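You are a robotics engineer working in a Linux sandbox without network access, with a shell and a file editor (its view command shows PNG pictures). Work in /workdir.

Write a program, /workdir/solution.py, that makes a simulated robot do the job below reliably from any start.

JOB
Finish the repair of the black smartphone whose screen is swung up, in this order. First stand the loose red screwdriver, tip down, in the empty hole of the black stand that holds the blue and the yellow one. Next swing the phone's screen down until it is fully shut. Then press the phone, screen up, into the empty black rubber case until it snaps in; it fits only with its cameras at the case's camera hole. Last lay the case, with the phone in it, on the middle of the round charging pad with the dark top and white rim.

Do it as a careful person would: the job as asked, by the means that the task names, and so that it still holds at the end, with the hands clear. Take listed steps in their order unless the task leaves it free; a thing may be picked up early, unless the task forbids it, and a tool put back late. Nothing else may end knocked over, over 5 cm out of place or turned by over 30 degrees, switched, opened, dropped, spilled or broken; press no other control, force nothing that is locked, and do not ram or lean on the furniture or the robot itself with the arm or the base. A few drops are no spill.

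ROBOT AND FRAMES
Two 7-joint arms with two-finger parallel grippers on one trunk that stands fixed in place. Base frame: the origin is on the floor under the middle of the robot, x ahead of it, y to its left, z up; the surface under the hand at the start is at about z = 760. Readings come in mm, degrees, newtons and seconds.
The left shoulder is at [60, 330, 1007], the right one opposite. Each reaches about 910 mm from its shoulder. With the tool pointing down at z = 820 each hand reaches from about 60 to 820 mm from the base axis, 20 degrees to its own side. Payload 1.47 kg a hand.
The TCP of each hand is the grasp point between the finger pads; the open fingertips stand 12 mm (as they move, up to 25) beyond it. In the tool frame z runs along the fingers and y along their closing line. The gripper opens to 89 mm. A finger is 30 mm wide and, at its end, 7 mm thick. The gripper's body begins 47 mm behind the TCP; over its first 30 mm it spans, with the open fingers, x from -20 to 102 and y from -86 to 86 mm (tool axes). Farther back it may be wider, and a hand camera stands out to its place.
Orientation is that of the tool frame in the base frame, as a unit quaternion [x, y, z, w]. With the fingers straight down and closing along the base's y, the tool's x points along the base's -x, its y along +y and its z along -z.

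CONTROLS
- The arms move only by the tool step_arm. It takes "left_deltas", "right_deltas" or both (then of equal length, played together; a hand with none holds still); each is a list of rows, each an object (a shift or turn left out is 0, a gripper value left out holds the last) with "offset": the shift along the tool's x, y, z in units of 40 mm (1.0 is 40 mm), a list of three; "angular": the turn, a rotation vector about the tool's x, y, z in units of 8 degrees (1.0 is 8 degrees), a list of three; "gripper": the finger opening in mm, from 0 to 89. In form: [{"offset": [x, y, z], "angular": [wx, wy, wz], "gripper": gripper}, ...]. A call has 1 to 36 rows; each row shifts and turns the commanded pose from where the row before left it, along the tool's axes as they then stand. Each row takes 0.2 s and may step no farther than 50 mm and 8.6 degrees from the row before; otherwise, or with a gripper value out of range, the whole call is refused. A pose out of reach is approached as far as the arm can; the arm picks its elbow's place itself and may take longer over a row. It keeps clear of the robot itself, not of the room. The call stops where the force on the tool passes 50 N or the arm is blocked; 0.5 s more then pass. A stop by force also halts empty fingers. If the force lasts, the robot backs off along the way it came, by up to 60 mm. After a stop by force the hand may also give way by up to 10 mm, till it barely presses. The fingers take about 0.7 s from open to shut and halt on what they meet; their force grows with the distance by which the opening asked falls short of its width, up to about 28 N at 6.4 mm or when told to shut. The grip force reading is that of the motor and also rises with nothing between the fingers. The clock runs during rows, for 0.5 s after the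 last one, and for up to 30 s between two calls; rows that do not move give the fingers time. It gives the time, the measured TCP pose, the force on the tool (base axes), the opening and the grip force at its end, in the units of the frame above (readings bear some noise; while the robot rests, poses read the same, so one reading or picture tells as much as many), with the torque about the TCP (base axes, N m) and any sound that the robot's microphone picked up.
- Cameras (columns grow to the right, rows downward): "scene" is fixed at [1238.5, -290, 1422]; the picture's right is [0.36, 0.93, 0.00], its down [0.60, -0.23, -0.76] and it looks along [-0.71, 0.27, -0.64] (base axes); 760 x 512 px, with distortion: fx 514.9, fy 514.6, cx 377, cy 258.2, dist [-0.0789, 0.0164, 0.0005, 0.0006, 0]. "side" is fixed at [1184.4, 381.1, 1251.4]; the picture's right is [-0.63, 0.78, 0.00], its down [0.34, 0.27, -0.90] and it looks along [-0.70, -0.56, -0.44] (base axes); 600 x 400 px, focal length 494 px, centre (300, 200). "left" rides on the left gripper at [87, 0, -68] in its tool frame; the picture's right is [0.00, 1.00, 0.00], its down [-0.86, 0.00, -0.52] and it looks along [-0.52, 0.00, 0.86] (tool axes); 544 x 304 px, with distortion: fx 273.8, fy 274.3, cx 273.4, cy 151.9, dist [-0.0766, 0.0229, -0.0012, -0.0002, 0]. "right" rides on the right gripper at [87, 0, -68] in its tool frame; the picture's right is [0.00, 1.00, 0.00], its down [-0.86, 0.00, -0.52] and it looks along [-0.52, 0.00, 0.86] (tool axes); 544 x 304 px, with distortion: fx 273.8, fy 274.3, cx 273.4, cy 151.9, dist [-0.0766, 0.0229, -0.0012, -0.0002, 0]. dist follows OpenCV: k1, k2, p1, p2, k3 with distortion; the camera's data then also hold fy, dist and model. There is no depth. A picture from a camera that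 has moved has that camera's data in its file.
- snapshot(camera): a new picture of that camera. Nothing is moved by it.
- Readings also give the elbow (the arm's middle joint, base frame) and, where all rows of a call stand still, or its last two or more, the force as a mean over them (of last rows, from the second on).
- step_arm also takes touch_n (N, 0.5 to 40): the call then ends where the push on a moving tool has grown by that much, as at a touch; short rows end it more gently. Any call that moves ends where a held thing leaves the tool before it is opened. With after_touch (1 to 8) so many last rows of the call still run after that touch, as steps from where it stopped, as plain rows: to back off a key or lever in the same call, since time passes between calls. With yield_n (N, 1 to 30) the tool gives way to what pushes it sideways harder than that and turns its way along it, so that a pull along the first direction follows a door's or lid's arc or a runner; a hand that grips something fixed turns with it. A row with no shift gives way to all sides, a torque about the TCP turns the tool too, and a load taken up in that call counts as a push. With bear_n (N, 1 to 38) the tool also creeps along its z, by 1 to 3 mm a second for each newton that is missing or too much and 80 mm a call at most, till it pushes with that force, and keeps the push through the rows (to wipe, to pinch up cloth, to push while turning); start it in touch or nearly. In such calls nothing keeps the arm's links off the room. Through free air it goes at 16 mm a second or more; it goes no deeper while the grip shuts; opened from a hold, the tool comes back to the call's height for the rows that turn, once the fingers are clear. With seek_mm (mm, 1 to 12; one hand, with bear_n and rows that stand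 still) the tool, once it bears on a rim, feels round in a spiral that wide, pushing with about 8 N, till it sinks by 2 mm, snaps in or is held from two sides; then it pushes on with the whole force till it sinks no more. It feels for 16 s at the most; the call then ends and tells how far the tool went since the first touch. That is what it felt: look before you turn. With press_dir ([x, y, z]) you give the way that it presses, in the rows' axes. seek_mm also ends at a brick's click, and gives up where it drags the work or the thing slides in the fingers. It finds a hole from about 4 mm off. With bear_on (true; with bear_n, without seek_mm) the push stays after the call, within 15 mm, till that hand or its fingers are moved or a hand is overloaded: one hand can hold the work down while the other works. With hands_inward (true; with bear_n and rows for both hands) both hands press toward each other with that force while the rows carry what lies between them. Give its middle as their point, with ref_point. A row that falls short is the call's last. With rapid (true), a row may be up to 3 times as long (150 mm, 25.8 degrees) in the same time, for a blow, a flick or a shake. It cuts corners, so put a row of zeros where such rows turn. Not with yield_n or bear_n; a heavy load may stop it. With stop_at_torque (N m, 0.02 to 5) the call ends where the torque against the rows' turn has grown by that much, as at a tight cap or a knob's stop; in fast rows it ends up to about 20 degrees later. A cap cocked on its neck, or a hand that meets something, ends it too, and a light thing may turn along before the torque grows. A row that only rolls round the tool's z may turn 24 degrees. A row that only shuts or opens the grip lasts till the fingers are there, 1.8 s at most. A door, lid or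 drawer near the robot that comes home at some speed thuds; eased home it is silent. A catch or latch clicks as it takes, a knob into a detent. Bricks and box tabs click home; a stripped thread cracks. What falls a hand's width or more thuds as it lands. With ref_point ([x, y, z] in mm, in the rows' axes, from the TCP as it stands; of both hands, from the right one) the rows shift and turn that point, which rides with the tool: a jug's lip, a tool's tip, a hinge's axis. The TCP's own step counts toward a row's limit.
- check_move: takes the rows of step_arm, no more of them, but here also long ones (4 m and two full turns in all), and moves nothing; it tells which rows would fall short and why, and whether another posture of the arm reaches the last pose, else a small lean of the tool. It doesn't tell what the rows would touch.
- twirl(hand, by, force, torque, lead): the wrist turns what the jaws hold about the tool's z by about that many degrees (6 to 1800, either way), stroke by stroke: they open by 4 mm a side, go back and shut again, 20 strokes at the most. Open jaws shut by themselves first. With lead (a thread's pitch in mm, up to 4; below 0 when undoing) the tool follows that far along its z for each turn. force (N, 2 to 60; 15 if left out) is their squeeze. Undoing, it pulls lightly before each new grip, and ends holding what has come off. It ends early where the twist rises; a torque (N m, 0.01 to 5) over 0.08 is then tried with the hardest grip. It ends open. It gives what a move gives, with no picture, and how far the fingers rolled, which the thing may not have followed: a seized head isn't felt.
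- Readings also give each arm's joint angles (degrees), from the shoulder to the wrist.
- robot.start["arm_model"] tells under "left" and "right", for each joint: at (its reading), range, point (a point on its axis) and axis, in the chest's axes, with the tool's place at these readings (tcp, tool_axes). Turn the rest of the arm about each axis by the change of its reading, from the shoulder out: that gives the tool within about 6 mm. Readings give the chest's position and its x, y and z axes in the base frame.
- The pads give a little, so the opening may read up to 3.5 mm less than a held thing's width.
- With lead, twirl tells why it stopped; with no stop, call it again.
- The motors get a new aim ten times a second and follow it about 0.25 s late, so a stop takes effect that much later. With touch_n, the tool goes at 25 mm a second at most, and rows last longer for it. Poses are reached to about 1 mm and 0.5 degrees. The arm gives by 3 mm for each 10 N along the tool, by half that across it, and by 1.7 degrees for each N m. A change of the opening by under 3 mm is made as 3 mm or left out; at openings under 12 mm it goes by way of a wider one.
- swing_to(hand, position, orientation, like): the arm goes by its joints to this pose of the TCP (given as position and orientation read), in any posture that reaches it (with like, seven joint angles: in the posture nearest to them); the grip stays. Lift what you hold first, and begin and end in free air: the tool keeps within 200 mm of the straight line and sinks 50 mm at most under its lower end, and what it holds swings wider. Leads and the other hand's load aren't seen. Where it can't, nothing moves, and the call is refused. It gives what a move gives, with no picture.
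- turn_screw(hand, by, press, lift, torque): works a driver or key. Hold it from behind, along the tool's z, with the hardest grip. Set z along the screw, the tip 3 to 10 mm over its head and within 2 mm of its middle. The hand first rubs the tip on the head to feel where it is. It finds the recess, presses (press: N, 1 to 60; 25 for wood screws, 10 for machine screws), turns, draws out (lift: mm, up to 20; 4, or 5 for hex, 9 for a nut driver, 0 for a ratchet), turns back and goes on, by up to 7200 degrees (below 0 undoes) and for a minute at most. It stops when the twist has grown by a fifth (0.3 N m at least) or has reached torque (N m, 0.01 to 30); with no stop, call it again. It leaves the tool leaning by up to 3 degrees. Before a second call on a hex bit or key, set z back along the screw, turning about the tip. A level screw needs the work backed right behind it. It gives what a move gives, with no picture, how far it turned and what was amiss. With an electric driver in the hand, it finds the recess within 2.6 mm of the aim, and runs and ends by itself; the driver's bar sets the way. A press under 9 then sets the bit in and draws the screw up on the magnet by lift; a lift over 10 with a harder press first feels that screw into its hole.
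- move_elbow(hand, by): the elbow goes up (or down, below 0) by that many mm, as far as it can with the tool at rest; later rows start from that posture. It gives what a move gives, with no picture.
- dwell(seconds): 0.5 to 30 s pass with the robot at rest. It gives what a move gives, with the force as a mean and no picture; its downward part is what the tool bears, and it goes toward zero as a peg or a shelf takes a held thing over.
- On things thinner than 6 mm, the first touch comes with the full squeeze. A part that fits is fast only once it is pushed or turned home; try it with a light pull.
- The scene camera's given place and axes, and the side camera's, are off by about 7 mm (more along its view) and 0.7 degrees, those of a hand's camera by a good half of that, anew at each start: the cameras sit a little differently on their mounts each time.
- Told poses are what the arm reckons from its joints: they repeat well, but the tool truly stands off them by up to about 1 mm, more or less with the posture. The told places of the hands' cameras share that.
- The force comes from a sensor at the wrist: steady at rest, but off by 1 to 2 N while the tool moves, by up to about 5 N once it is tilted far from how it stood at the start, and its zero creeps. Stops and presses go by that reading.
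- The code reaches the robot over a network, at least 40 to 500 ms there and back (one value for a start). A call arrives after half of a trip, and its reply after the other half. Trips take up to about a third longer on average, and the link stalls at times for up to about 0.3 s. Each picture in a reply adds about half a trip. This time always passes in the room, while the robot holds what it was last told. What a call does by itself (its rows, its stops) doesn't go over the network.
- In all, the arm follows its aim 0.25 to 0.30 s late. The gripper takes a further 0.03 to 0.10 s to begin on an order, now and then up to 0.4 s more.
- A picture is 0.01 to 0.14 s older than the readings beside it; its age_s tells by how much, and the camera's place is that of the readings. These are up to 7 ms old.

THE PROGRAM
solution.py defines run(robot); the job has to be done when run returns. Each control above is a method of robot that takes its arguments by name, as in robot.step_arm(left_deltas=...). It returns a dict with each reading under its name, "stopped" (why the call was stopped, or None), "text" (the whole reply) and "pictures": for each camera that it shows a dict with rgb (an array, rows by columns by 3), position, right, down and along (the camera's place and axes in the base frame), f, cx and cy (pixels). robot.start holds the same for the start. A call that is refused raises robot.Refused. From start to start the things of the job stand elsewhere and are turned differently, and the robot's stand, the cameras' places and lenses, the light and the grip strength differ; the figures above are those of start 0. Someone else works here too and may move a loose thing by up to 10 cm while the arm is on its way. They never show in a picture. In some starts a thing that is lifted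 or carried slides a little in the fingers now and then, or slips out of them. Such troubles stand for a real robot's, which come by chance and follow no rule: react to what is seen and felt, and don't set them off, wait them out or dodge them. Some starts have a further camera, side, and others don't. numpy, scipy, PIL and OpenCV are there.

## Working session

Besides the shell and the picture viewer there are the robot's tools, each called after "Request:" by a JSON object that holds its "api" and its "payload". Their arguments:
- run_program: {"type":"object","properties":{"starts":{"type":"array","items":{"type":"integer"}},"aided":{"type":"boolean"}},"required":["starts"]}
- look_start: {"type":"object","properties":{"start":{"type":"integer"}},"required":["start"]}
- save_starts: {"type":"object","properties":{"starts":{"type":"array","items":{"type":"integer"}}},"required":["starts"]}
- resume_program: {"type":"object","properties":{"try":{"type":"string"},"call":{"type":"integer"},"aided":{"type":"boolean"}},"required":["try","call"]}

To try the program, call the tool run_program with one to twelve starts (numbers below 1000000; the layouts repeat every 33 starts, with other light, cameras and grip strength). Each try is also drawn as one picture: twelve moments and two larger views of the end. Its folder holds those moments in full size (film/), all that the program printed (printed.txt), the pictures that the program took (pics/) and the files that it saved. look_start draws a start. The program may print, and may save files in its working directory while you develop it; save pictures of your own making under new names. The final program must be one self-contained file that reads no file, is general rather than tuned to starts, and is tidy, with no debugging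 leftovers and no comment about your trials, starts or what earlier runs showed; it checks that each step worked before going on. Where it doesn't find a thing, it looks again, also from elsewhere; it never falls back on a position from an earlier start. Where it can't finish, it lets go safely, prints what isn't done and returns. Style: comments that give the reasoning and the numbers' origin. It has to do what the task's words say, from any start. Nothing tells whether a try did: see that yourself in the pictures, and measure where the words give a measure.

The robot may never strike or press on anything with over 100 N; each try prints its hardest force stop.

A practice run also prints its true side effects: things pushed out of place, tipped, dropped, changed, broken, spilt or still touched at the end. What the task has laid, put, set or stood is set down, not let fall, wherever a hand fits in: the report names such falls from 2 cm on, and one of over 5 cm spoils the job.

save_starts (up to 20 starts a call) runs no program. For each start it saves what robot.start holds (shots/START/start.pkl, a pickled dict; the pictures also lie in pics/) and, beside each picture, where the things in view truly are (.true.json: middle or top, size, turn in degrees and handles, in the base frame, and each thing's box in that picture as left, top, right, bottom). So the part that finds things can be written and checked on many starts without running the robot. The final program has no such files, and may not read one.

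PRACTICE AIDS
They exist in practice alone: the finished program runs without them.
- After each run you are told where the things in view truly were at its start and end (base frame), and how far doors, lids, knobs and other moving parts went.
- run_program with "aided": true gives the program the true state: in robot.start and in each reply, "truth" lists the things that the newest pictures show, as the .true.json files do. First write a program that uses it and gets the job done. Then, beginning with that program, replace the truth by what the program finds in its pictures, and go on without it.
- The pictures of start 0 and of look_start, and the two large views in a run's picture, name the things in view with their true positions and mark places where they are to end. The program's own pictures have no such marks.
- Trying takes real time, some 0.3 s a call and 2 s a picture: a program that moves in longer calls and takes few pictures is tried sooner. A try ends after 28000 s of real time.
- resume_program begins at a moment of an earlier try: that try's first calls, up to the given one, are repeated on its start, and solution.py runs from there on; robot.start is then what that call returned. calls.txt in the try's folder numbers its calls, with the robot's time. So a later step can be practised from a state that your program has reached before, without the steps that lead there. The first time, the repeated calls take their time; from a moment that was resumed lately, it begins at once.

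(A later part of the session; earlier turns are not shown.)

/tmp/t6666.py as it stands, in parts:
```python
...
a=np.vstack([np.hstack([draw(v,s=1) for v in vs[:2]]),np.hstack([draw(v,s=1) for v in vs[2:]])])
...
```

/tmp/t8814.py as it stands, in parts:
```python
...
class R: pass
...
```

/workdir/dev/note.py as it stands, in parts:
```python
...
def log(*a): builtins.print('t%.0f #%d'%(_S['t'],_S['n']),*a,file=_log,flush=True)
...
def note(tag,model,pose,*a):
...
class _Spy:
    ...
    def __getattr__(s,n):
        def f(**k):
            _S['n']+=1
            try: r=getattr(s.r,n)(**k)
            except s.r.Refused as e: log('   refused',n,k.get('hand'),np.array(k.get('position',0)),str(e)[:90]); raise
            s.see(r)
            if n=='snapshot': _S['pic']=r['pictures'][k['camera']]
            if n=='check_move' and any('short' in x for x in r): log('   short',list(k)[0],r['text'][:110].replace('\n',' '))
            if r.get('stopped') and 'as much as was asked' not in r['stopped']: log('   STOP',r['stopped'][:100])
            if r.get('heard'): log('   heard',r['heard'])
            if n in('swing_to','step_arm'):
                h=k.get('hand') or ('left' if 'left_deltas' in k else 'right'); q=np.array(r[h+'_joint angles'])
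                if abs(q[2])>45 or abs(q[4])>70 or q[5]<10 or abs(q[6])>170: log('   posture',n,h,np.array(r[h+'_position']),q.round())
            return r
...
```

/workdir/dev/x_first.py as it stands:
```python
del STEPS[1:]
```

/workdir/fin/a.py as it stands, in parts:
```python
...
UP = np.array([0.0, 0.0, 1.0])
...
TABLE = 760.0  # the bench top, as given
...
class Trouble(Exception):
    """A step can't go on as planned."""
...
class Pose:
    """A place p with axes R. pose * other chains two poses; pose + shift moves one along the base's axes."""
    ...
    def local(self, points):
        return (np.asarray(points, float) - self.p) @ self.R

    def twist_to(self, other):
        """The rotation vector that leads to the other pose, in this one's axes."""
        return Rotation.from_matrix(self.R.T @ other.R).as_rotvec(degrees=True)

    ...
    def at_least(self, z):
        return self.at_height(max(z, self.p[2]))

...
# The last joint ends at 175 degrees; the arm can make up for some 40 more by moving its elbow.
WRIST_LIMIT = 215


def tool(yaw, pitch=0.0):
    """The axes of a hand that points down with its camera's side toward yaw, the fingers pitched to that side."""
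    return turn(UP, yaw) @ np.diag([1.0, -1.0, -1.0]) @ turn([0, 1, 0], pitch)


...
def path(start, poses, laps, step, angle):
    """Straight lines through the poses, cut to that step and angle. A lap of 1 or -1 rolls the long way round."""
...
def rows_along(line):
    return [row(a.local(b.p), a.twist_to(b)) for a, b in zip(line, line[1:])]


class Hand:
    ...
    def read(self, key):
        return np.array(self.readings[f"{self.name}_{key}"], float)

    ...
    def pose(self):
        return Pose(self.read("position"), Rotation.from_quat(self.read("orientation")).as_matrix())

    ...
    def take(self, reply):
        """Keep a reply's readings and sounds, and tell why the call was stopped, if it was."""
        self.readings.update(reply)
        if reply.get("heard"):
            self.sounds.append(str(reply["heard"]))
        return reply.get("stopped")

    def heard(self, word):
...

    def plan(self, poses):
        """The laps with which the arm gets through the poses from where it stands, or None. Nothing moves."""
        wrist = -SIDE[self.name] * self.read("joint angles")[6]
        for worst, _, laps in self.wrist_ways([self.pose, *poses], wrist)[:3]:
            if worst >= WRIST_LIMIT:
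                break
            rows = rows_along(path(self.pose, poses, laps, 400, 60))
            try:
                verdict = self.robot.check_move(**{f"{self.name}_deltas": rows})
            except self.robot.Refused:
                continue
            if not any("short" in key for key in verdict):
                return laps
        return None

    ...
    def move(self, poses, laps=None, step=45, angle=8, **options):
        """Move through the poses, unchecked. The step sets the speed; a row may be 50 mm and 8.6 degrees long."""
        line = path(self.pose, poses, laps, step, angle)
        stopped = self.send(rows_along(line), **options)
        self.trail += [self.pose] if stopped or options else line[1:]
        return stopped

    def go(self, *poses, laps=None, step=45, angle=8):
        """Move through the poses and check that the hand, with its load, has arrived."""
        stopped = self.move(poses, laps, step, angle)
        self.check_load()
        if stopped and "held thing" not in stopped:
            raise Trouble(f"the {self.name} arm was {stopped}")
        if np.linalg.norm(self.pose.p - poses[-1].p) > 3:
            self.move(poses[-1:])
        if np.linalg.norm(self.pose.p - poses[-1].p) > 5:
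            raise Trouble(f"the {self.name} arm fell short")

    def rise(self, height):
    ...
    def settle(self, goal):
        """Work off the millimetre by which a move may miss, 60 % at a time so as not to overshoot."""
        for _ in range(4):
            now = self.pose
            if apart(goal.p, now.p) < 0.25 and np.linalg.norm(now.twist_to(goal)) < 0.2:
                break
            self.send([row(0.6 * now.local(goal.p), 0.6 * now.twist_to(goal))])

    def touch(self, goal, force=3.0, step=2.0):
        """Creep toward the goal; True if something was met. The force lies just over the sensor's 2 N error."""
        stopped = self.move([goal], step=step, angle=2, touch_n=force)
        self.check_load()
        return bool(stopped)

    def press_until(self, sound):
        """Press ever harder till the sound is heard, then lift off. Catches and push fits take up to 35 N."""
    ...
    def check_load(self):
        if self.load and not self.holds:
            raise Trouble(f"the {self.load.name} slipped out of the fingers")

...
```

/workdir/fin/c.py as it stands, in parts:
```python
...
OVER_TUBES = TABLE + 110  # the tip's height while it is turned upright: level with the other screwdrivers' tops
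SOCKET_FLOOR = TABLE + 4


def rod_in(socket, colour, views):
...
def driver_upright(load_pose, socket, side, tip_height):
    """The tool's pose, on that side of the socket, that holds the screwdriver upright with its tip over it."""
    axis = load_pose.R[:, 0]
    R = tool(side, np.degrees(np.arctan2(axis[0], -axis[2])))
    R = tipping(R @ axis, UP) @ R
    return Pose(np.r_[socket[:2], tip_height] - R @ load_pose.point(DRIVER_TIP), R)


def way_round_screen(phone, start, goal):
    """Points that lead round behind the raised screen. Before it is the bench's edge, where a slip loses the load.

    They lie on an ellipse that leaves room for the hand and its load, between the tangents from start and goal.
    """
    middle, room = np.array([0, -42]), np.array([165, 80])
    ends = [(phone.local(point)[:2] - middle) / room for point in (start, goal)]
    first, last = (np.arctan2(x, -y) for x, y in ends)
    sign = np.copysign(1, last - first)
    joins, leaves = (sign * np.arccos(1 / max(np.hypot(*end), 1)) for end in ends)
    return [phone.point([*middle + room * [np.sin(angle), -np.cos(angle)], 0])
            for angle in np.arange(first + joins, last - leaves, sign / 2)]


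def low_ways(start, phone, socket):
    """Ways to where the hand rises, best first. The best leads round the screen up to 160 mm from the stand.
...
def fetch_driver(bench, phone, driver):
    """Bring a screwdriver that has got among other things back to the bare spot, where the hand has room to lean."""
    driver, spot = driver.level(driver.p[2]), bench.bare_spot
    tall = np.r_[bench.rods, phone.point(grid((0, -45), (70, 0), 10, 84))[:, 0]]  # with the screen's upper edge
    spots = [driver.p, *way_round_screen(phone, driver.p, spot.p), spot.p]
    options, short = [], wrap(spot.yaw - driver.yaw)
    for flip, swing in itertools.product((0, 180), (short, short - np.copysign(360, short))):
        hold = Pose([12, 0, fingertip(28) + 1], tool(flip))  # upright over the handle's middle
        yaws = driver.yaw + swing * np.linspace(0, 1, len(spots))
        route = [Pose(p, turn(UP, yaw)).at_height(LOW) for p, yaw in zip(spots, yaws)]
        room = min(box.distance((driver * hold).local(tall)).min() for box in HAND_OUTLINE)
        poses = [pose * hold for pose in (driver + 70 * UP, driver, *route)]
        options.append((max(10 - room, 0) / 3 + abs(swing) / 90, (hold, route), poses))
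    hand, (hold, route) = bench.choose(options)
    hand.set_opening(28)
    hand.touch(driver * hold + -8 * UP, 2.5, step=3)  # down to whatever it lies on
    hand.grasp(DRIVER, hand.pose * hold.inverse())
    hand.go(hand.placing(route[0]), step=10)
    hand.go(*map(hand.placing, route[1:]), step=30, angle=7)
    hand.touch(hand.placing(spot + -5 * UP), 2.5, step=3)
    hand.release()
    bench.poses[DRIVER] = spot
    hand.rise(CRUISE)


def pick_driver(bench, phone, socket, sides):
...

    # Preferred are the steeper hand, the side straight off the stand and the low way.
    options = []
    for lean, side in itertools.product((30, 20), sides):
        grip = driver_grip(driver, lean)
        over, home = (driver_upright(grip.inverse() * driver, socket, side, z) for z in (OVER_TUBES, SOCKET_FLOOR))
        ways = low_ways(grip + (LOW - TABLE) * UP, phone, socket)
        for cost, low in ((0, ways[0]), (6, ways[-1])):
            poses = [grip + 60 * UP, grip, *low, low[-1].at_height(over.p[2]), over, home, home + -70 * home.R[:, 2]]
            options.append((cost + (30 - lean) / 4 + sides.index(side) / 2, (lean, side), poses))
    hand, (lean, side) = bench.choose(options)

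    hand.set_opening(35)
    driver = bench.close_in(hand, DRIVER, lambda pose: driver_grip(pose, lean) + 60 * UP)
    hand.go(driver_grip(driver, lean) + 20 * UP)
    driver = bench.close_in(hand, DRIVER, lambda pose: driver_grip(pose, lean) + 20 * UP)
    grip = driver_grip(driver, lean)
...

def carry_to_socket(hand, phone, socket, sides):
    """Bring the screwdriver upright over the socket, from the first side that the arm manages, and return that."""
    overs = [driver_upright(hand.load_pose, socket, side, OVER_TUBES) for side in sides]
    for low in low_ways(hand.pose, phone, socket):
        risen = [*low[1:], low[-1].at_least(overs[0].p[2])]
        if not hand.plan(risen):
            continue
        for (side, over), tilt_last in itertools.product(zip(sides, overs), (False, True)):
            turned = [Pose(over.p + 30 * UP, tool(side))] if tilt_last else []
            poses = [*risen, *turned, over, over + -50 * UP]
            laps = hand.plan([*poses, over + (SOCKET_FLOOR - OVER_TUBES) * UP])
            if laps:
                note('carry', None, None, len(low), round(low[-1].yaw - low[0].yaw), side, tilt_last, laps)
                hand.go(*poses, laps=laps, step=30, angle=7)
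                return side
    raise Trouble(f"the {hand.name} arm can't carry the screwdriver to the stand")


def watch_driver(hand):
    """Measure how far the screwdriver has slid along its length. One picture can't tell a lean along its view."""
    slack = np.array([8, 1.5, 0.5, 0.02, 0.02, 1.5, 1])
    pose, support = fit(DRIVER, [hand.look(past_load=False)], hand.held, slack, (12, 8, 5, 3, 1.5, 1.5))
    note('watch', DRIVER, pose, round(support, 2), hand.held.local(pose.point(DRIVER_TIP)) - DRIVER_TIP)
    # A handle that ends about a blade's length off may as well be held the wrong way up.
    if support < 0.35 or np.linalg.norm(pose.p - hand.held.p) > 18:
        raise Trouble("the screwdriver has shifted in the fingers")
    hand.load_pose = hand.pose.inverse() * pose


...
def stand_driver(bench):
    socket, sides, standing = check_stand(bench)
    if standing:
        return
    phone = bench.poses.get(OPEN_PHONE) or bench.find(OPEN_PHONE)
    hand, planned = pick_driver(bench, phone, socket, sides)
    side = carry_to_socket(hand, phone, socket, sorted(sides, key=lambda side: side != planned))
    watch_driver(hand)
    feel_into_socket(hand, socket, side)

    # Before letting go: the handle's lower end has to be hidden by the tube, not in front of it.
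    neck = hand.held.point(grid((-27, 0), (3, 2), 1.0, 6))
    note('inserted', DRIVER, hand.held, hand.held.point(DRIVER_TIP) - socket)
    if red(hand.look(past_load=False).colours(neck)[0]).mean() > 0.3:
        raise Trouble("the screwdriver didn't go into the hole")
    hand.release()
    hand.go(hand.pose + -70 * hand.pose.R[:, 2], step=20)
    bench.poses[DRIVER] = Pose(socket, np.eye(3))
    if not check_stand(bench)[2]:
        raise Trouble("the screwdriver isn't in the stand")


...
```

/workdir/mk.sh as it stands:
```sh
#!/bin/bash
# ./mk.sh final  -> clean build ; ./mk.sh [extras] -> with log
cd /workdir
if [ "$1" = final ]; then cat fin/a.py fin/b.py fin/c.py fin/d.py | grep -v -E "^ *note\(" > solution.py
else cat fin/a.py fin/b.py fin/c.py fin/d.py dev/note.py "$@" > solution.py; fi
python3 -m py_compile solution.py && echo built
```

```bash
cd /workdir && python3 - <<'EOF'
s=open('fin/a.py').read()
def rep(a,b):
    global s
    assert s.count(a)==1,(a,s.count(a))
    s=s.replace(a,b)
rep('''WRIST_LIMIT = 215
''','''WRIST_LIMIT = 215

OUT_OF_REACH = "out of reach"  # a reply has these words in a key where a row fell short, which ends the call
''')
rep('''        return reply.get("stopped")
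''','''        return reply.get("stopped") or (OUT_OF_REACH if any(OUT_OF_REACH in key for key in reply) else None)
''')
rep('''    def plan(self, poses):
        """The laps with which the arm gets through the poses from where it stands, or None. Nothing moves."""
''','''    def plan(self, poses, step=400, angle=60):
        """The laps with which the arm gets through the poses from where it stands, or None. Nothing moves.

        Where the wrist is nearly straight, a verdict holds only for the very rows that are played. A check takes
        36 rows, so given the move's own step and angle, its first 30 are checked as they are and the rest in six.
        """
''')
rep('''            rows = rows_along(path(self.pose, poses, laps, 400, 60))
''','''            line = path(self.pose, poses, laps, step, angle)
            if len(line) > 37:
                line[30:] = [line[round(index)] for index in np.linspace(30, len(line) - 1, 7)]
''')
rep('''self.robot.check_move(**{f"{self.name}_deltas": rows})''','''self.robot.check_move(**{f"{self.name}_deltas": rows_along(line)})''')
rep('''        self.trail += [self.pose] if stopped or options else line[1:]
        return stopped
''','''        now = self.pose
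        reached = np.argmin([np.linalg.norm([now.local(pose.p), now.twist_to(pose)]) for pose in line])
        self.trail += [*line[1:reached], now]
        return stopped
''')
rep('''        if np.linalg.norm(self.pose.p - poses[-1].p) > 3:
            self.move(poses[-1:])
''','''        if 3 < np.linalg.norm(self.pose.p - poses[-1].p) < 15:
            self.move(poses[-1:])
''')
rep('''        stopped = self.move([goal], step=step, angle=2, touch_n=force)
        self.check_load()
''','''        stopped = self.move([goal], step=step, angle=2, touch_n=force)
        self.check_load()
        if stopped == OUT_OF_REACH:
            raise Trouble(f"the {self.name} arm was {stopped}")
''')
rep('''            raise Trouble(f"the {self.name} arm was {stopped}")
        if 3 <''','''            raise Trouble(f"the {self.name} arm's move ended early ({stopped})")
        if 3 <''')
rep('''            raise Trouble(f"the {self.name} arm was {stopped}")
        return bool''','''            raise Trouble(f"the {self.name} arm fell short")
        return bool''')
open('fin/a.py','w').write(s)

s=open('fin/c.py').read()
old=s[s.index('def carry_to_socket'):s.index('def watch_driver')]
new='''def plan_upending(hand, low, socket, sides):
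    """The first side from which the arm, rising at the end of a low way, gets the screwdriver into the socket and
    itself away again. Returns that side with the poses and laps up to over the socket, or None."""
    for side, tilt_last in itertools.product(sides, (False, True)):
        over, home = (driver_upright(hand.load_pose, socket, side, z) for z in (OVER_TUBES, SOCKET_FLOOR))
        turned = [Pose(over.p + 30 * UP, tool(side))] if tilt_last else []
        poses = [*low[1:], low[-1].at_least(over.p[2]), *turned, over, over + -50 * UP]
        laps = hand.plan([*poses, home, backed_off(home)], **CARRYING)
        if laps:
            note('carry', None, None, len(low), round(low[-1].yaw - low[0].yaw), side, tilt_last, laps)
            return side, poses, laps
    return None


def carry_to_socket(hand, phone, socket, sides):
    """Bring the screwdriver upright over the socket, and return the side that the hand is on."""
    for low in low_ways(hand.pose, phone, socket):
        if hand.plan(low, **CARRYING) and plan_upending(hand, low, socket, sides):
            hand.go(*low, **CARRYING)
            break
    plan = plan_upending(hand, [hand.pose], socket, sides)  # anew, from the posture that the arm has come to
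    if not plan:
        raise Trouble(f"the {hand.name} arm can't carry the screwdriver to the stand")
    side, poses, laps = plan
    hand.go(*poses, laps=laps, **CARRYING)
    return side


'''
rep(old,new)
rep('''SOCKET_FLOOR = TABLE + 4
''','''SOCKET_FLOOR = TABLE + 4
CARRYING = {"step": 30, "angle": 7}  # a row's length and turn with a load: 150 mm and 35 degrees a second
''')
rep('''def way_round_screen''','''def backed_off(pose):
    """The tool's pose drawn back along its fingers till they are clear of the handle and the stand."""
    return pose + -70 * pose.R[:, 2]


def way_round_screen''')
rep("over, home, home + -70 * home.R[:, 2]]","over, home, backed_off(home)]")
rep("hand.go(hand.pose + -70 * hand.pose.R[:, 2], step=20)","hand.go(backed_off(hand.pose), step=20)")
s=s.replace("step=30, angle=7)","**CARRYING)")
open('fin/c.py','w').write(s)
s=open('fin/d.py').read()
s=s.replace("step=30, angle=7)","**CARRYING)")
open('fin/d.py','w').write(s)
s=open('dev/note.py').read()
rep('''            if r.get('heard')''','''            for kk in r:
                if n!='check_move' and 'out of reach' in kk: log('   REACH',n,len(k.get('left_deltas') or k.get('right_deltas') or []),str(r[kk])[:110])
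            if r.get('heard')''')
open('dev/note.py','w').write(s)
EOF
grep -n "CARRYING" fin/*.py | cut -c1-140; ./mk.sh dev/x_first.py
```

```text
fin/c.py:10:CARRYING = {"step": 30, "angle": 7}  # a row's length and turn with a load: 150 mm and 35 degrees a second
fin/c.py:105:    hand.go(*map(hand.placing, route[1:]), **CARRYING)
fin/c.py:150:        laps = hand.plan([*poses, home, backed_off(home)], **CARRYING)
fin/c.py:160:        if hand.plan(low, **CARRYING) and plan_upending(hand, low, socket, sides):
fin/c.py:161:            hand.go(*low, **CARRYING)
fin/c.py:167:    hand.go(*poses, laps=laps, **CARRYING)
fin/c.py:400:        hand.go(hand.placing(approach), hand.placing(peeks[0]), **CARRYING)
fin/d.py:173:    hand.go(hand.placing(via), hand.placing(peek), **CARRYING)
built
```

```bash
cd /workdir && python3 - <<'EOF'
s=open('fin/a.py').read()
s=s.replace("self.trail += [*line[1:reached], now]\n","self.trail += [now] if options else [*line[1:reached], now]  # a touch is a straight line in many tiny rows\n")
open('fin/a.py','w').write(s)
EOF
grep -h -o "short by [0-9.]* mm and [0-9.]* deg" runs/*/log.txt | awk '{print $3, $6}' | sort -n | uniq | head -12 | tr '\n' ';'; ./mk.sh dev/x_first.py
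```

```text
3.0 5.0;5.0 3.0;6.0 0.0;6.0 23.0;6.0 3.0;7.0 8.0;8.0 0.0;9.0 3.0;12.0 22.0;13.0 0.0;13.0 25.0;13.0 33.0;built
```

Request:
{"api": "run_program", "payload": {"starts": [69,50,51,61,48,21], "aided": true}}

```text
start 69: the program ran to its end; ended at 223 s after 90 calls; force stops 0; side effects: none; picture: runs/053_start69/film.png
truly, at the start (base frame, mm): red precision screwdriver middle [310.0, 550.0, 766.0], turned -90.0 degrees; front driver stand hole top [462.0, 160.0, 764.0], turned -90.0 degrees; phone screen middle [388.0, 411.0, 804.0], turned to 95.0 degrees (shut 0.0, open 115.0); black phone case middle [350.0, 205.0, 765.0], turned -83.0 degrees; charging pad top [627.0, 225.0, 770.0], turned 177.0 degrees; yellow precision screwdriver middle [520.0, 162.0, 819.0], turned -90.0 degrees; blue precision screwdriver middle [492.0, 162.0, 819.0], turned -90.0 degrees; tiny power chip middle [50.0, 768.0, 763.0], turned -36.0 degrees; black driver stand middle [490.0, 160.0, 781.0], turned -90.0 degrees; square processor chip middle [75.0, 780.0, 763.0], turned -82.0 degrees; black memory chip middle [54.0, 802.0, 763.0], turned -59.0 degrees; blue repaired board middle [60.0, 850.0, 764.0], turned -78.0 degrees; salmon soldering mat middle [-2.0, 825.0, 761.0], turned -90.0 degrees; wireless charging pad cord middle [619.0, 211.0, 791.0]; yellow oil bottle cap middle [218.0, 885.0, 828.0], turned -90.0 degrees; cut shield lid middle [50.0, 890.0, 763.0], turned -13.0 degrees
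truly, at the end (base frame, mm): red precision screwdriver middle [457.0, 157.0, 818.0], turned 100.0 degrees; front driver stand hole top [462.0, 160.0, 764.0], turned -90.0 degrees; phone screen middle [388.0, 411.0, 804.0], turned to 95.0 degrees (shut 0.0, open 115.0); black phone case middle [350.0, 205.0, 765.0], turned -83.0 degrees; charging pad top [627.0, 225.0, 770.0], turned 177.0 degrees; screen connector middle [370.0, 422.0, 764.0], turned to 0.0 degrees (shut 0.0, open 45.0); black phone battery middle [342.0, 415.0, 763.0], turned -98.0 degrees; phone power key middle [389.0, 439.0, 763.0], slid to -0.0 (shut 0.0, open 1.0); black smartphone middle [350.0, 417.0, 763.0], turned -98.0 degrees; battery connector middle [367.0, 400.0, 764.0], turned to 0.0 degrees (shut 0.0, open 45.0); masking tape piece middle [488.0, 452.0, 777.0], turned -90.0 degrees; masking tape piece middle [488.0, 474.0, 777.0], turned -90.0 degrees; taped screen pouch middle [489.0, 460.0, 773.0], turned -89.0 degrees; masking tape piece middle [501.0, 448.0, 777.0], turned -90.0 degrees; silver bubble pouch middle [464.0, 464.0, 761.0], turned -88.0 degrees; navy screen pouch middle [480.0, 465.0, 766.0], turned -88.0 degrees
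truly, parts that move: phone screen turns from 0 (shut) to 115 (open) degrees: 95 at the start, 95 to 95 on the way, 95 at the end; battery connector turns from 0 (shut) to 45 (open) degrees: 0 at the start, 0 to 0 on the way, 0 at the end; screen connector turns from 0 (shut) to 45 (open) degrees: 0 at the start, 0 to 0 on the way, 0 at the end; case side button slides from 0 (shut) to 1 (open) mm: -0 at the start, -0 to -0 on the way, -0 at the end; right mouse button slides from 0 (shut) to 1 (open) mm: -0 at the start, -0 to -0 on the way, -0 at the end; left mouse button slides from 0 (shut) to 1 (open) mm: -0 at the start, -0 to -0 on the way, -0 at the end; mouse wheel turns from 0 (shut) to 360 (open) degrees: -0 at the start, -0 to -0 on the way, -0 at the end; phone power key slides from 0 (shut) to 1 (open) mm: -0 at the start, -0 to -0 on the way, -0 at the end
Trying to stand the red screwdriver in its hole: the red screwdriver slipped out of the fingers.

start 50: the program ran to its end; ended at 169 s after 67 calls; force stops 0; side effects: none; picture: runs/053_start50/film.png
truly, at the start (base frame, mm): red precision screwdriver middle [260.0, 600.0, 766.0], turned -90.0 degrees; front driver stand hole top [412.0, 210.0, 764.0], turned -90.0 degrees; phone screen middle [338.0, 461.0, 804.0], turned to 95.0 degrees (shut 0.0, open 115.0); black phone case middle [274.0, 241.0, 765.0], turned -109.0 degrees; charging pad top [582.0, 321.0, 770.0], turned 177.0 degrees; masking tape piece middle [438.0, 502.0, 777.0], turned -90.0 degrees; masking tape piece middle [438.0, 524.0, 777.0], turned -90.0 degrees; masking tape piece middle [451.0, 498.0, 777.0], turned -90.0 degrees; taped screen pouch middle [439.0, 510.0, 773.0], turned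 -89.0 degrees; navy screen pouch middle [430.0, 514.0, 766.0], turned -88.0 degrees; silver bubble pouch middle [414.0, 513.0, 761.0], turned -88.0 degrees; screen connector middle [320.0, 472.0, 764.0], turned to 0.0 degrees (shut 0.0, open 45.0); battery connector middle [317.0, 450.0, 764.0], turned to 0.0 degrees (shut 0.0, open 45.0); black smartphone middle [300.0, 466.0, 763.0], turned -98.0 degrees; black phone battery middle [292.0, 465.0, 763.0], turned -98.0 degrees; black button flex middle [506.0, 490.0, 762.0], turned -90.0 degrees
truly, at the end (base frame, mm): red precision screwdriver middle [410.0, 212.0, 819.0], turned 107.0 degrees; front driver stand hole top [412.0, 210.0, 764.0], turned -90.0 degrees; phone screen middle [338.0, 461.0, 804.0], turned to 95.0 degrees (shut 0.0, open 115.0); black phone case middle [274.0, 241.0, 765.0], turned -109.0 degrees; charging pad top [582.0, 321.0, 770.0], turned 177.0 degrees; battery connector middle [317.0, 450.0, 764.0], turned to 0.0 degrees (shut 0.0, open 45.0); screen connector middle [320.0, 472.0, 764.0], turned to 0.0 degrees (shut 0.0, open 45.0); phone power key middle [340.0, 489.0, 763.0], slid to -0.0 (shut 0.0, open 1.0); masking tape piece middle [438.0, 502.0, 777.0], turned -90.0 degrees; black smartphone middle [300.0, 466.0, 763.0], turned -98.0 degrees; masking tape piece middle [451.0, 498.0, 777.0], turned -90.0 degrees; black phone battery middle [292.0, 465.0, 763.0], turned -98.0 degrees; masking tape piece middle [438.0, 524.0, 777.0], turned -90.0 degrees; taped screen pouch middle [439.0, 510.0, 773.0], turned -89.0 degrees; navy screen pouch middle [430.0, 514.0, 766.0], turned -88.0 degrees; silver bubble pouch middle [414.0, 513.0, 761.0], turned -88.0 degrees
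truly, parts that move: phone screen turns from 0 (shut) to 115 (open) degrees: 95 at the start, 95 to 95 on the way, 95 at the end; screen connector turns from 0 (shut) to 45 (open) degrees: 0 at the start, 0 to 0 on the way, 0 at the end; battery connector turns from 0 (shut) to 45 (open) degrees: 0 at the start, 0 to 0 on the way, 0 at the end; case side button slides from 0 (shut) to 1 (open) mm: -0 at the start, -0 to -0 on the way, -0 at the end; right mouse button slides from 0 (shut) to 1 (open) mm: -0 at the start, -0 to -0 on the way, -0 at the end; left mouse button slides from 0 (shut) to 1 (open) mm: -0 at the start, -0 to -0 on the way, -0 at the end; mouse wheel turns from 0 (shut) to 360 (open) degrees: -0 at the start, -0 to -0 on the way, -0 at the end; phone power key slides from 0 (shut) to 1 (open) mm: -0 at the start, -0 to -0 on the way, -0 at the end

start 51: the program ran to its end; ended at 178 s after 68 calls; force stops 0; side effects: none; picture: runs/053_start51/film.png
truly, at the start (base frame, mm): red precision screwdriver middle [260.0, 600.0, 766.0], turned -90.0 degrees; front driver stand hole top [412.0, 210.0, 764.0], turned -90.0 degrees; phone screen middle [338.0, 461.0, 804.0], turned to 95.0 degrees (shut 0.0, open 115.0); black phone case middle [237.0, 288.0, 765.0], turned -86.0 degrees; charging pad top [578.0, 273.0, 770.0], turned 169.0 degrees; square processor chip middle [25.0, 830.0, 763.0], turned -82.0 degrees; tiny power chip middle [0.0, 818.0, 763.0], turned -36.0 degrees; black memory chip middle [4.0, 852.0, 763.0], turned -59.0 degrees; yellow precision screwdriver middle [470.0, 212.0, 819.0], turned -90.0 degrees; blue precision screwdriver middle [442.0, 212.0, 819.0], turned -90.0 degrees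; yellow oil bottle cap middle [168.0, 935.0, 828.0], turned -90.0 degrees; blue repaired board middle [10.0, 900.0, 764.0], turned -78.0 degrees; salmon soldering mat middle [-52.0, 875.0, 761.0], turned -90.0 degrees; left mouse button middle [271.0, 801.0, 781.0], slid to -0.0 (shut 0.0, open 1.0); black computer mouse middle [274.0, 773.0, 777.0], turned -112.0 degrees; yellow oil bottle middle [168.0, 935.0, 786.0], turned -90.0 degrees
truly, at the end (base frame, mm): red precision screwdriver middle [417.0, 214.0, 817.0], turned 118.0 degrees; front driver stand hole top [412.0, 210.0, 764.0], turned -90.0 degrees; phone screen middle [338.0, 461.0, 804.0], turned to 95.0 degrees (shut 0.0, open 115.0); black phone case middle [237.0, 288.0, 765.0], turned -86.0 degrees; charging pad top [578.0, 273.0, 770.0], turned 169.0 degrees; phone power key middle [340.0, 489.0, 763.0], slid to -0.0 (shut 0.0, open 1.0); masking tape piece middle [438.0, 502.0, 777.0], turned -90.0 degrees; black smartphone middle [300.0, 466.0, 763.0], turned -98.0 degrees; masking tape piece middle [451.0, 498.0, 777.0], turned -90.0 degrees; black phone battery middle [292.0, 465.0, 763.0], turned -98.0 degrees; masking tape piece middle [438.0, 524.0, 777.0], turned -90.0 degrees; taped screen pouch middle [439.0, 510.0, 773.0], turned -89.0 degrees; navy screen pouch middle [430.0, 514.0, 766.0], turned -88.0 degrees; silver bubble pouch middle [414.0, 513.0, 761.0], turned -88.0 degrees; black speaker module middle [408.0, 335.0, 772.0], turned -152.0 degrees; red phone battery middle [403.0, 334.0, 768.0], turned -94.0 degrees
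truly, parts that move: phone screen turns from 0 (shut) to 115 (open) degrees: 95 at the start, 95 to 95 on the way, 95 at the end; left mouse button slides from 0 (shut) to 1 (open) mm: -0 at the start, -0 to -0 on the way, -0 at the end; battery connector turns from 0 (shut) to 45 (open) degrees: 0 at the start, 0 to 0 on the way, 0 at the end; screen connector turns from 0 (shut) to 45 (open) degrees: 0 at the start, 0 to 0 on the way, 0 at the end; case side button slides from 0 (shut) to 1 (open) mm: -0 at the start, -0 to -0 on the way, -0 at the end; right mouse button slides from 0 (shut) to 1 (open) mm: -0 at the start, -0 to -0 on the way, -0 at the end; mouse wheel turns from 0 (shut) to 360 (open) degrees: -0 at the start, -0 to -0 on the way, -0 at the end; phone power key slides from 0 (shut) to 1 (open) mm: -0 at the start, -0 to -0 on the way, -0 at the end
Trying to stand the red screwdriver in its hole: the left arm's move ended early (out of reach).

start 61: the program ran to its end; ended at 166 s after 63 calls; force stops 0; side effects: none; picture: runs/053_start61/film.png
truly, at the start (base frame, mm): red precision screwdriver middle [260.0, 550.0, 766.0], turned -90.0 degrees; front driver stand hole top [412.0, 160.0, 764.0], turned -90.0 degrees; phone screen middle [338.0, 411.0, 804.0], turned to 95.0 degrees (shut 0.0, open 115.0); black phone case middle [300.0, 205.0, 765.0], turned -83.0 degrees; charging pad top [581.0, 274.0, 770.0], turned 38.0 degrees; blue precision screwdriver middle [442.0, 162.0, 819.0], turned -90.0 degrees; yellow precision screwdriver middle [470.0, 162.0, 819.0], turned -90.0 degrees; black driver stand middle [440.0, 160.0, 781.0], turned -90.0 degrees; black phone battery middle [292.0, 415.0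, 763.0], turned -98.0 degrees; screen connector middle [320.0, 422.0, 764.0], turned to 0.0 degrees (shut 0.0, open 45.0); black smartphone middle [300.0, 416.0, 763.0], turned -98.0 degrees; battery connector middle [317.0, 400.0, 764.0], turned to 0.0 degrees (shut 0.0, open 45.0); masking tape piece middle [438.0, 452.0, 777.0], turned -90.0 degrees; masking tape piece middle [438.0, 474.0, 777.0], turned -90.0 degrees; silver bubble pouch middle [414.0, 463.0, 761.0], turned -88.0 degrees; taped screen pouch middle [439.0, 460.0, 773.0], turned -89.0 degrees
truly, at the end (base frame, mm): red precision screwdriver middle [414.0, 162.0, 819.0], turned 114.0 degrees; front driver stand hole top [412.0, 160.0, 764.0], turned -90.0 degrees; phone screen middle [338.0, 411.0, 804.0], turned to 95.0 degrees (shut 0.0, open 115.0); black phone case middle [300.0, 205.0, 765.0], turned -83.0 degrees; charging pad top [581.0, 274.0, 770.0], turned 38.0 degrees; masking tape piece middle [438.0, 452.0, 777.0], turned -90.0 degrees; masking tape piece middle [438.0, 474.0, 777.0], turned -90.0 degrees; phone power key middle [339.0, 439.0, 763.0], slid to -0.0 (shut 0.0, open 1.0); masking tape piece middle [451.0, 448.0, 777.0], turned -90.0 degrees; taped screen pouch middle [439.0, 460.0, 773.0], turned -89.0 degrees; black smartphone middle [300.0, 416.0, 763.0], turned -98.0 degrees; navy screen pouch middle [430.0, 464.0, 766.0], turned -88.0 degrees; black phone battery middle [292.0, 415.0, 763.0], turned -98.0 degrees; silver bubble pouch middle [414.0, 463.0, 761.0], turned -88.0 degrees; brown flex cable middle [470.0, 357.0, 762.0], turned -90.0 degrees; black speaker module middle [408.0, 285.0, 772.0], turned -152.0 degrees
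truly, parts that move: phone screen turns from 0 (shut) to 115 (open) degrees: 95 at the start, 95 to 95 on the way, 95 at the end; screen connector turns from 0 (shut) to 45 (open) degrees: 0 at the start, 0 to 0 on the way, 0 at the end; battery connector turns from 0 (shut) to 45 (open) degrees: 0 at the start, 0 to 0 on the way, 0 at the end; case side button slides from 0 (shut) to 1 (open) mm: -0 at the start, -0 to -0 on the way, -0 at the end; right mouse button slides from 0 (shut) to 1 (open) mm: -0 at the start, -0 to -0 on the way, -0 at the end; left mouse button slides from 0 (shut) to 1 (open) mm: -0 at the start, -0 to -0 on the way, -0 at the end; mouse wheel turns from 0 (shut) to 360 (open) degrees: -0 at the start, -0 to -0 on the way, -0 at the end; phone power key slides from 0 (shut) to 1 (open) mm: -0 at the start, -0 to -0 on the way, -0 at the end

start 48: the program ran to its end; ended at 319 s after 155 calls; force stops 0; side effects: none; picture: runs/053_start48/film.png
truly, at the start (base frame, mm): red precision screwdriver middle [310.0, 350.0, 766.0], turned -90.0 degrees; front driver stand hole top [462.0, -40.0, 764.0], turned -90.0 degrees; phone screen middle [388.0, 211.0, 804.0], turned to 95.0 degrees (shut 0.0, open 115.0); black phone case middle [298.0, 9.0, 765.0], turned -72.0 degrees; charging pad top [632.0, 70.0, 770.0], turned 174.0 degrees; blue precision screwdriver middle [492.0, -38.0, 819.0], turned -90.0 degrees; yellow precision screwdriver middle [520.0, -38.0, 819.0], turned -90.0 degrees; black driver stand middle [490.0, -40.0, 781.0], turned -90.0 degrees; black speaker module middle [458.0, 85.0, 772.0], turned -152.0 degrees; grey loudspeaker middle [519.0, 50.0, 763.0], turned -90.0 degrees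; red phone battery middle [453.0, 84.0, 768.0], turned -94.0 degrees; opened phone middle [463.0, 83.0, 767.0], turned -94.0 degrees; clear zip bag middle [540.0, 57.0, 765.0], its own corners [[469.0, 61.0, 775.0], [502.0, -4.0, 767.0], [612.0, 53.0, 761.0], [578.0, 118.0, 763.0]], 100% lying open; flat screen pouch middle [463.0, 84.0, 762.0], turned -89.0 degrees; black sub board middle [529.0, 90.0, 762.0], turned -90.0 degrees; wireless charging pad cord middle [626.0, 31.0, 785.0]
truly, at the end (base frame, mm): red precision screwdriver middle [467.0, -40.0, 818.0], turned -81.0 degrees; front driver stand hole top [462.0, -40.0, 764.0], turned -90.0 degrees; phone screen middle [388.0, 211.0, 804.0], turned to 95.0 degrees (shut 0.0, open 115.0); black phone case middle [298.0, 9.0, 765.0], turned -72.0 degrees; charging pad top [632.0, 70.0, 770.0], turned 174.0 degrees; right mouse button middle [348.0, 540.0, 780.0], slid to -0.0 (shut 0.0, open 1.0); black computer mouse middle [324.0, 523.0, 777.0], turned -112.0 degrees; left mouse button middle [321.0, 551.0, 781.0], slid to -0.0 (shut 0.0, open 1.0); microscope head middle [438.0, 741.0, 972.0], slid to -0.0 (shut 0.0, open 50.0); mouse wheel middle [335.0, 550.0, 778.0], turned to -0.0 degrees (shut 0.0, open 360.0); patterned cloth scrap middle [319.0, 500.0, 760.0], its own corners [[305.0, 575.0, 760.0], [251.0, 464.0, 760.0], [334.0, 424.0, 760.0], [388.0, 535.0, 760.0]], 100% lying open; black card tray middle [482.0, 414.0, 772.0], turned -19.0 degrees; stripped phone chassis middle [479.0, 456.0, 769.0], turned -88.0 degrees; green main board middle [489.0, 462.0, 772.0], turned -110.0 degrees; white paper slip middle [461.0, 420.0, 760.0], its own corners [[424.0, 492.0, 760.0], [413.0, 356.0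, 760.0], [497.0, 349.0, 760.0], [508.0, 485.0, 760.0]], 100% lying open; black back cover middle [470.0, 438.0, 763.0], turned -86.0 degrees
truly, parts that move: phone screen turns from 0 (shut) to 115 (open) degrees: 95 at the start, 95 to 95 on the way, 95 at the end; right mouse button slides from 0 (shut) to 1 (open) mm: -0 at the start, -0 to -0 on the way, -0 at the end; left mouse button slides from 0 (shut) to 1 (open) mm: -0 at the start, -0 to -0 on the way, -0 at the end; microscope head slides from 0 (shut) to 50 (open) mm: -0 at the start, -0 to -0 on the way, -0 at the end; mouse wheel turns from 0 (shut) to 360 (open) degrees: -0 at the start, -0 to -0 on the way, -0 at the end; battery connector turns from 0 (shut) to 45 (open) degrees: 0 at the start, 0 to 0 on the way, 0 at the end; screen connector turns from 0 (shut) to 45 (open) degrees: 0 at the start, 0 to 0 on the way, 0 at the end
Trying to stand the red screwdriver in its hole: the red screwdriver is not where it was.

start 21: the program ran to its end; ended at 167 s after 68 calls; force stops 0; side effects: none; picture: runs/053_start21/film.png
truly, at the start (base frame, mm): red precision screwdriver middle [573.0, 205.0, 766.0], turned -135.0 degrees; front driver stand hole top [404.0, -178.0, 764.0], turned -135.0 degrees; phone screen middle [530.0, 52.0, 804.0], turned to 95.0 degrees (shut 0.0, open 115.0); black phone case middle [314.0, -41.0, 765.0], turned 56.0 degrees; charging pad top [603.0, -219.0, 770.0], turned 35.0 degrees; yellow precision screwdriver middle [447.0, -218.0, 819.0], turned -135.0 degrees; blue precision screwdriver middle [428.0, -198.0, 819.0], turned -135.0 degrees; clear zip bag middle [530.0, -162.0, 766.0], its own corners [[484.0, -108.0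, 775.0], [461.0, -178.0, 769.0], [575.0, -217.0, 760.0], [601.0, -147.0, 762.0]], 100% lying open; grey loudspeaker middle [509.0, -155.0, 763.0], turned -135.0 degrees; black driver stand middle [424.0, -198.0, 781.0], turned -135.0 degrees; black speaker module middle [490.0, -87.0, 772.0], turned 163.0 degrees; black sub board middle [544.0, -133.0, 762.0], turned -135.0 degrees; opened phone middle [493.0, -92.0, 767.0], turned -139.0 degrees; grey earpiece flex middle [561.0, -150.0, 762.0], turned -135.0 degrees; red phone battery middle [486.0, -84.0, 768.0], turned -139.0 degrees; flat screen pouch middle [494.0, -91.0, 762.0], turned -134.0 degrees
truly, at the end (base frame, mm): red precision screwdriver middle [402.0, -178.0, 819.0], turned 71.0 degrees; front driver stand hole top [404.0, -178.0, 764.0], turned -135.0 degrees; phone screen middle [530.0, 52.0, 804.0], turned to 95.0 degrees (shut 0.0, open 115.0); black phone case middle [314.0, -41.0, 765.0], turned 56.0 degrees; charging pad top [603.0, -219.0, 770.0], turned 35.0 degrees; yellow precision screwdriver middle [447.0, -218.0, 819.0], turned -135.0 degrees; blue precision screwdriver middle [428.0, -198.0, 819.0], turned -135.0 degrees; black driver stand middle [424.0, -198.0, 781.0], turned -135.0 degrees; wireless charging pad plug middle [601.0, -346.0, 772.0], turned -135.0 degrees; salmon soldering mat middle [546.0, 620.0, 761.0], turned -135.0 degrees; blue repaired board middle [608.0, 594.0, 764.0], turned -123.0 degrees
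truly, parts that move: phone screen turns from 0 (shut) to 115 (open) degrees: 95 at the start, 95 to 95 on the way, 95 at the end; screen connector turns from 0 (shut) to 45 (open) degrees: 0 at the start, 0 to 0 on the way, 0 at the end; battery connector turns from 0 (shut) to 45 (open) degrees: 0 at the start, 0 to 0 on the way, 0 at the end; right mouse button slides from 0 (shut) to 1 (open) mm: -0 at the start, -0 to -0 on the way, -0 at the end; left mouse button slides from 0 (shut) to 1 (open) mm: -0 at the start, -0 to -0 on the way, -0 at the end; mouse wheel turns from 0 (shut) to 360 (open) degrees: -0 at the start, -0 to -0 on the way, -0 at the end; case side button slides from 0 (shut) to 1 (open) mm: -0 at the start, -0 to -0 on the way, -0 at the end
```

```bash
cd /workdir && for r in runs/053_*; do echo "== $r"; grep -E "carry|REACH|STOP|!!|inserted|end," $r/log.txt | sed -E 's/  +/ /g' | cut -c1-170; grep -B1 " inserted" $r/log.txt | grep posture | cut -c1-130; done
```

```text
== runs/053_start21
t125 #48 carry 6 0 159.94 False [0, 0, 0, 0, 0, 0, 0, 0, 0, 0]
t129 #51 carry 1 0 159.94 False [0, 0, 0, 0, 0]
t146 #58 inserted red screwdriver [ 410. -179.6 820.2] yaw 31.0 ERR [0.4 0.5 1.2] 50.0 tilt 0/90 [-0.5 0.2 5.2]
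t167 #68 end, real 284 s
t146 #58    posture step_arm left [ 382.2 -169.4  845.9] [131.  63. -76. 128. -42.  -9. -67.]
== runs/053_start48
t176 #85 !! Trying to stand the red screwdriver in its hole: the red screwdriver is not where it was.
t276 #134 carry 6 45 180.04 False [0, 0, 0, 0, 0, 0, 0, 0, 0, 0]
t282 #136 carry 1 0 180.04 False [0, 0, 0, 0, 0]
t299 #143 inserted red screwdriver [467.6 -40. 819.6] yaw 19.4 ERR [ 0.6 -0. 0.6] -171.6 tilt 1/90 [-0.1 -0. 4.6]
t319 #155 end, real 420 s
t299 #143    posture step_arm right [438.3 -39.9 856.3] [  35.   10.   22.  147. -114.   62.  -25.]
== runs/053_start50
t125 #46 carry 6 0 204.88 False [0, 0, 0, 0, 0, 0, -1, 0, 0, 0]
t129 #48 carry 1 0 204.88 False [0, -1, 0, 0, 0]
t148 #55 inserted red screwdriver [416.7 212.6 816.6] yaw 89.9 ERR [ 0.3 0.1 -2.4] 72.9 tilt 1/90 [ 0. -0.3 1.6]
t169 #67 end, real 283 s
t148 #55    posture step_arm left [389.7 200.5 845.3] [-51. -54. 119. 146. 138. -20. 142.]
== runs/053_start51
t129 #46 carry 6 0 204.85 False [0, 0, 0, 0, 0, 0, -1, 0, 0, 0]
t134 #48 carry 1 0 204.85 False [0, -1, 0, 0, 0]
t153 #55 REACH step_arm 14 row 11 (row 11: joint 6, 7 at its end (1 is at the shoulder); short by 4.0 mm and 1.0 degrees)
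t153 #55 inserted red screwdriver [418.4 211.9 817.5] yaw -36.2 ERR [-2. -0.6 -1.5] -61.2 tilt 5/90 [ 1. -0.2 2.5]
t156 #58 REACH step_arm 4 row 3 (row 3: joint 6, 7 at its end (1 is at the shoulder); short by 18.0 mm and 1.0 degrees)
t156 #58 !! Trying to stand the red screwdriver in its hole: the left arm's move ended early (out of reach).
t178 #68 end, real 283 s
t153 #55    posture step_arm left [391.8 199.2 843. ] [  9.  46.  52. 152.  77. -95. 175.]
== runs/053_start61
t118 #42 carry 6 0 204.97 False [0, 0, 0, 0, 0, 0, -1, 0, 0, 0]
t123 #44 carry 1 0 204.97 False [0, -1, 0, 0, 0]
t142 #51 inserted red screwdriver [418.2 161.8 819.3] yaw -159.8 ERR [0.7 0.3 0.2] 176.2 tilt 0/90 [ 0.7 -0.3 4.2]
t166 #63 end, real 252 s
t142 #51    posture step_arm left [391.2 149.4 845. ] [-54. -57. 117. 133. 156. -26. 122.]
== runs/053_start69
t127 #45 STOP stopped in row 4 (left hand): the held thing left the tool; the commanded pose is now the measured o
t127 #45 !! Trying to stand the red screwdriver in its hole: the red screwdriver slipped out of the fingers.
t176 #69 carry 6 0 205.13 False [0, 0, 0, 0, 0, 0, -1, 0, 0, 0]
t181 #71 carry 1 0 205.13 False [0, -1, 0, 0, 0]
t200 #78 inserted red screwdriver [467.8 162.7 811.8] yaw -135.6 ERR [-0.6 -0.8 -7.2] -150.6 tilt 1/90 [ 0.6 0.6 -3.2]
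t223 #90 end, real 336 s
t200 #78    posture step_arm left [440.5 150.2 847.5] [-63. -60. 116. 127. 156. -23. 117.]
```

```bash
cd /workdir && python3 - <<'EOF'
s=open('fin/c.py').read()
old=s[s.index('def plan_upending'):s.index('def carry_to_socket')]
new='''def plan_upending(hand, low, socket, sides):
    """How to rise at the end of a low way and get over the socket: (side, poses, laps), or None.

    The arm has to manage the rest as well, down and away again, with 25 mm to spare: the slow rows that feel for
    the hole leave it in a slightly different posture than the check's.
    """
    for side, tilt_last in itertools.product(sides, (False, True)):
        over, deep = (driver_upright(hand.load_pose, socket, side, z) for z in (OVER_TUBES, SOCKET_FLOOR - 25))
        turned = [Pose(over.p + 30 * UP, tool(side))] if tilt_last else []
        poses = [*low[1:], low[-1].at_least(over.p[2]), *turned, over, over + -50 * UP]
        laps = hand.plan([*poses, deep, backed_off(deep)], **CARRYING)
        if laps:
            note('carry', None, None, len(low), round(low[-1].yaw - low[0].yaw), side, tilt_last, laps)
            return side, poses, laps
    return None


'''
s=s.replace(old,new)
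open('fin/c.py','w').write(s)
EOF
./mk.sh; cat > sm.sh <<'EOF'
#!/bin/bash
# summary of runs
for r in runs/$1_*; do echo "== $r $(tail -1 $r/log.txt)"; grep -E "carry|REACH|STOP|!!|inserted|laid" $r/log.txt | sed -E 's/  +/ /g; s/(inserted|laid) [a-z ]+ \[[^]]*\] yaw [-0-9.]+/\1/' | cut -c1-150; grep -B1 " inserted" $r/log.txt | grep posture | sed -E 's/  +/ /g'| cut -c1-130; done
EOF
chmod +x sm.sh
```

```text
built
```

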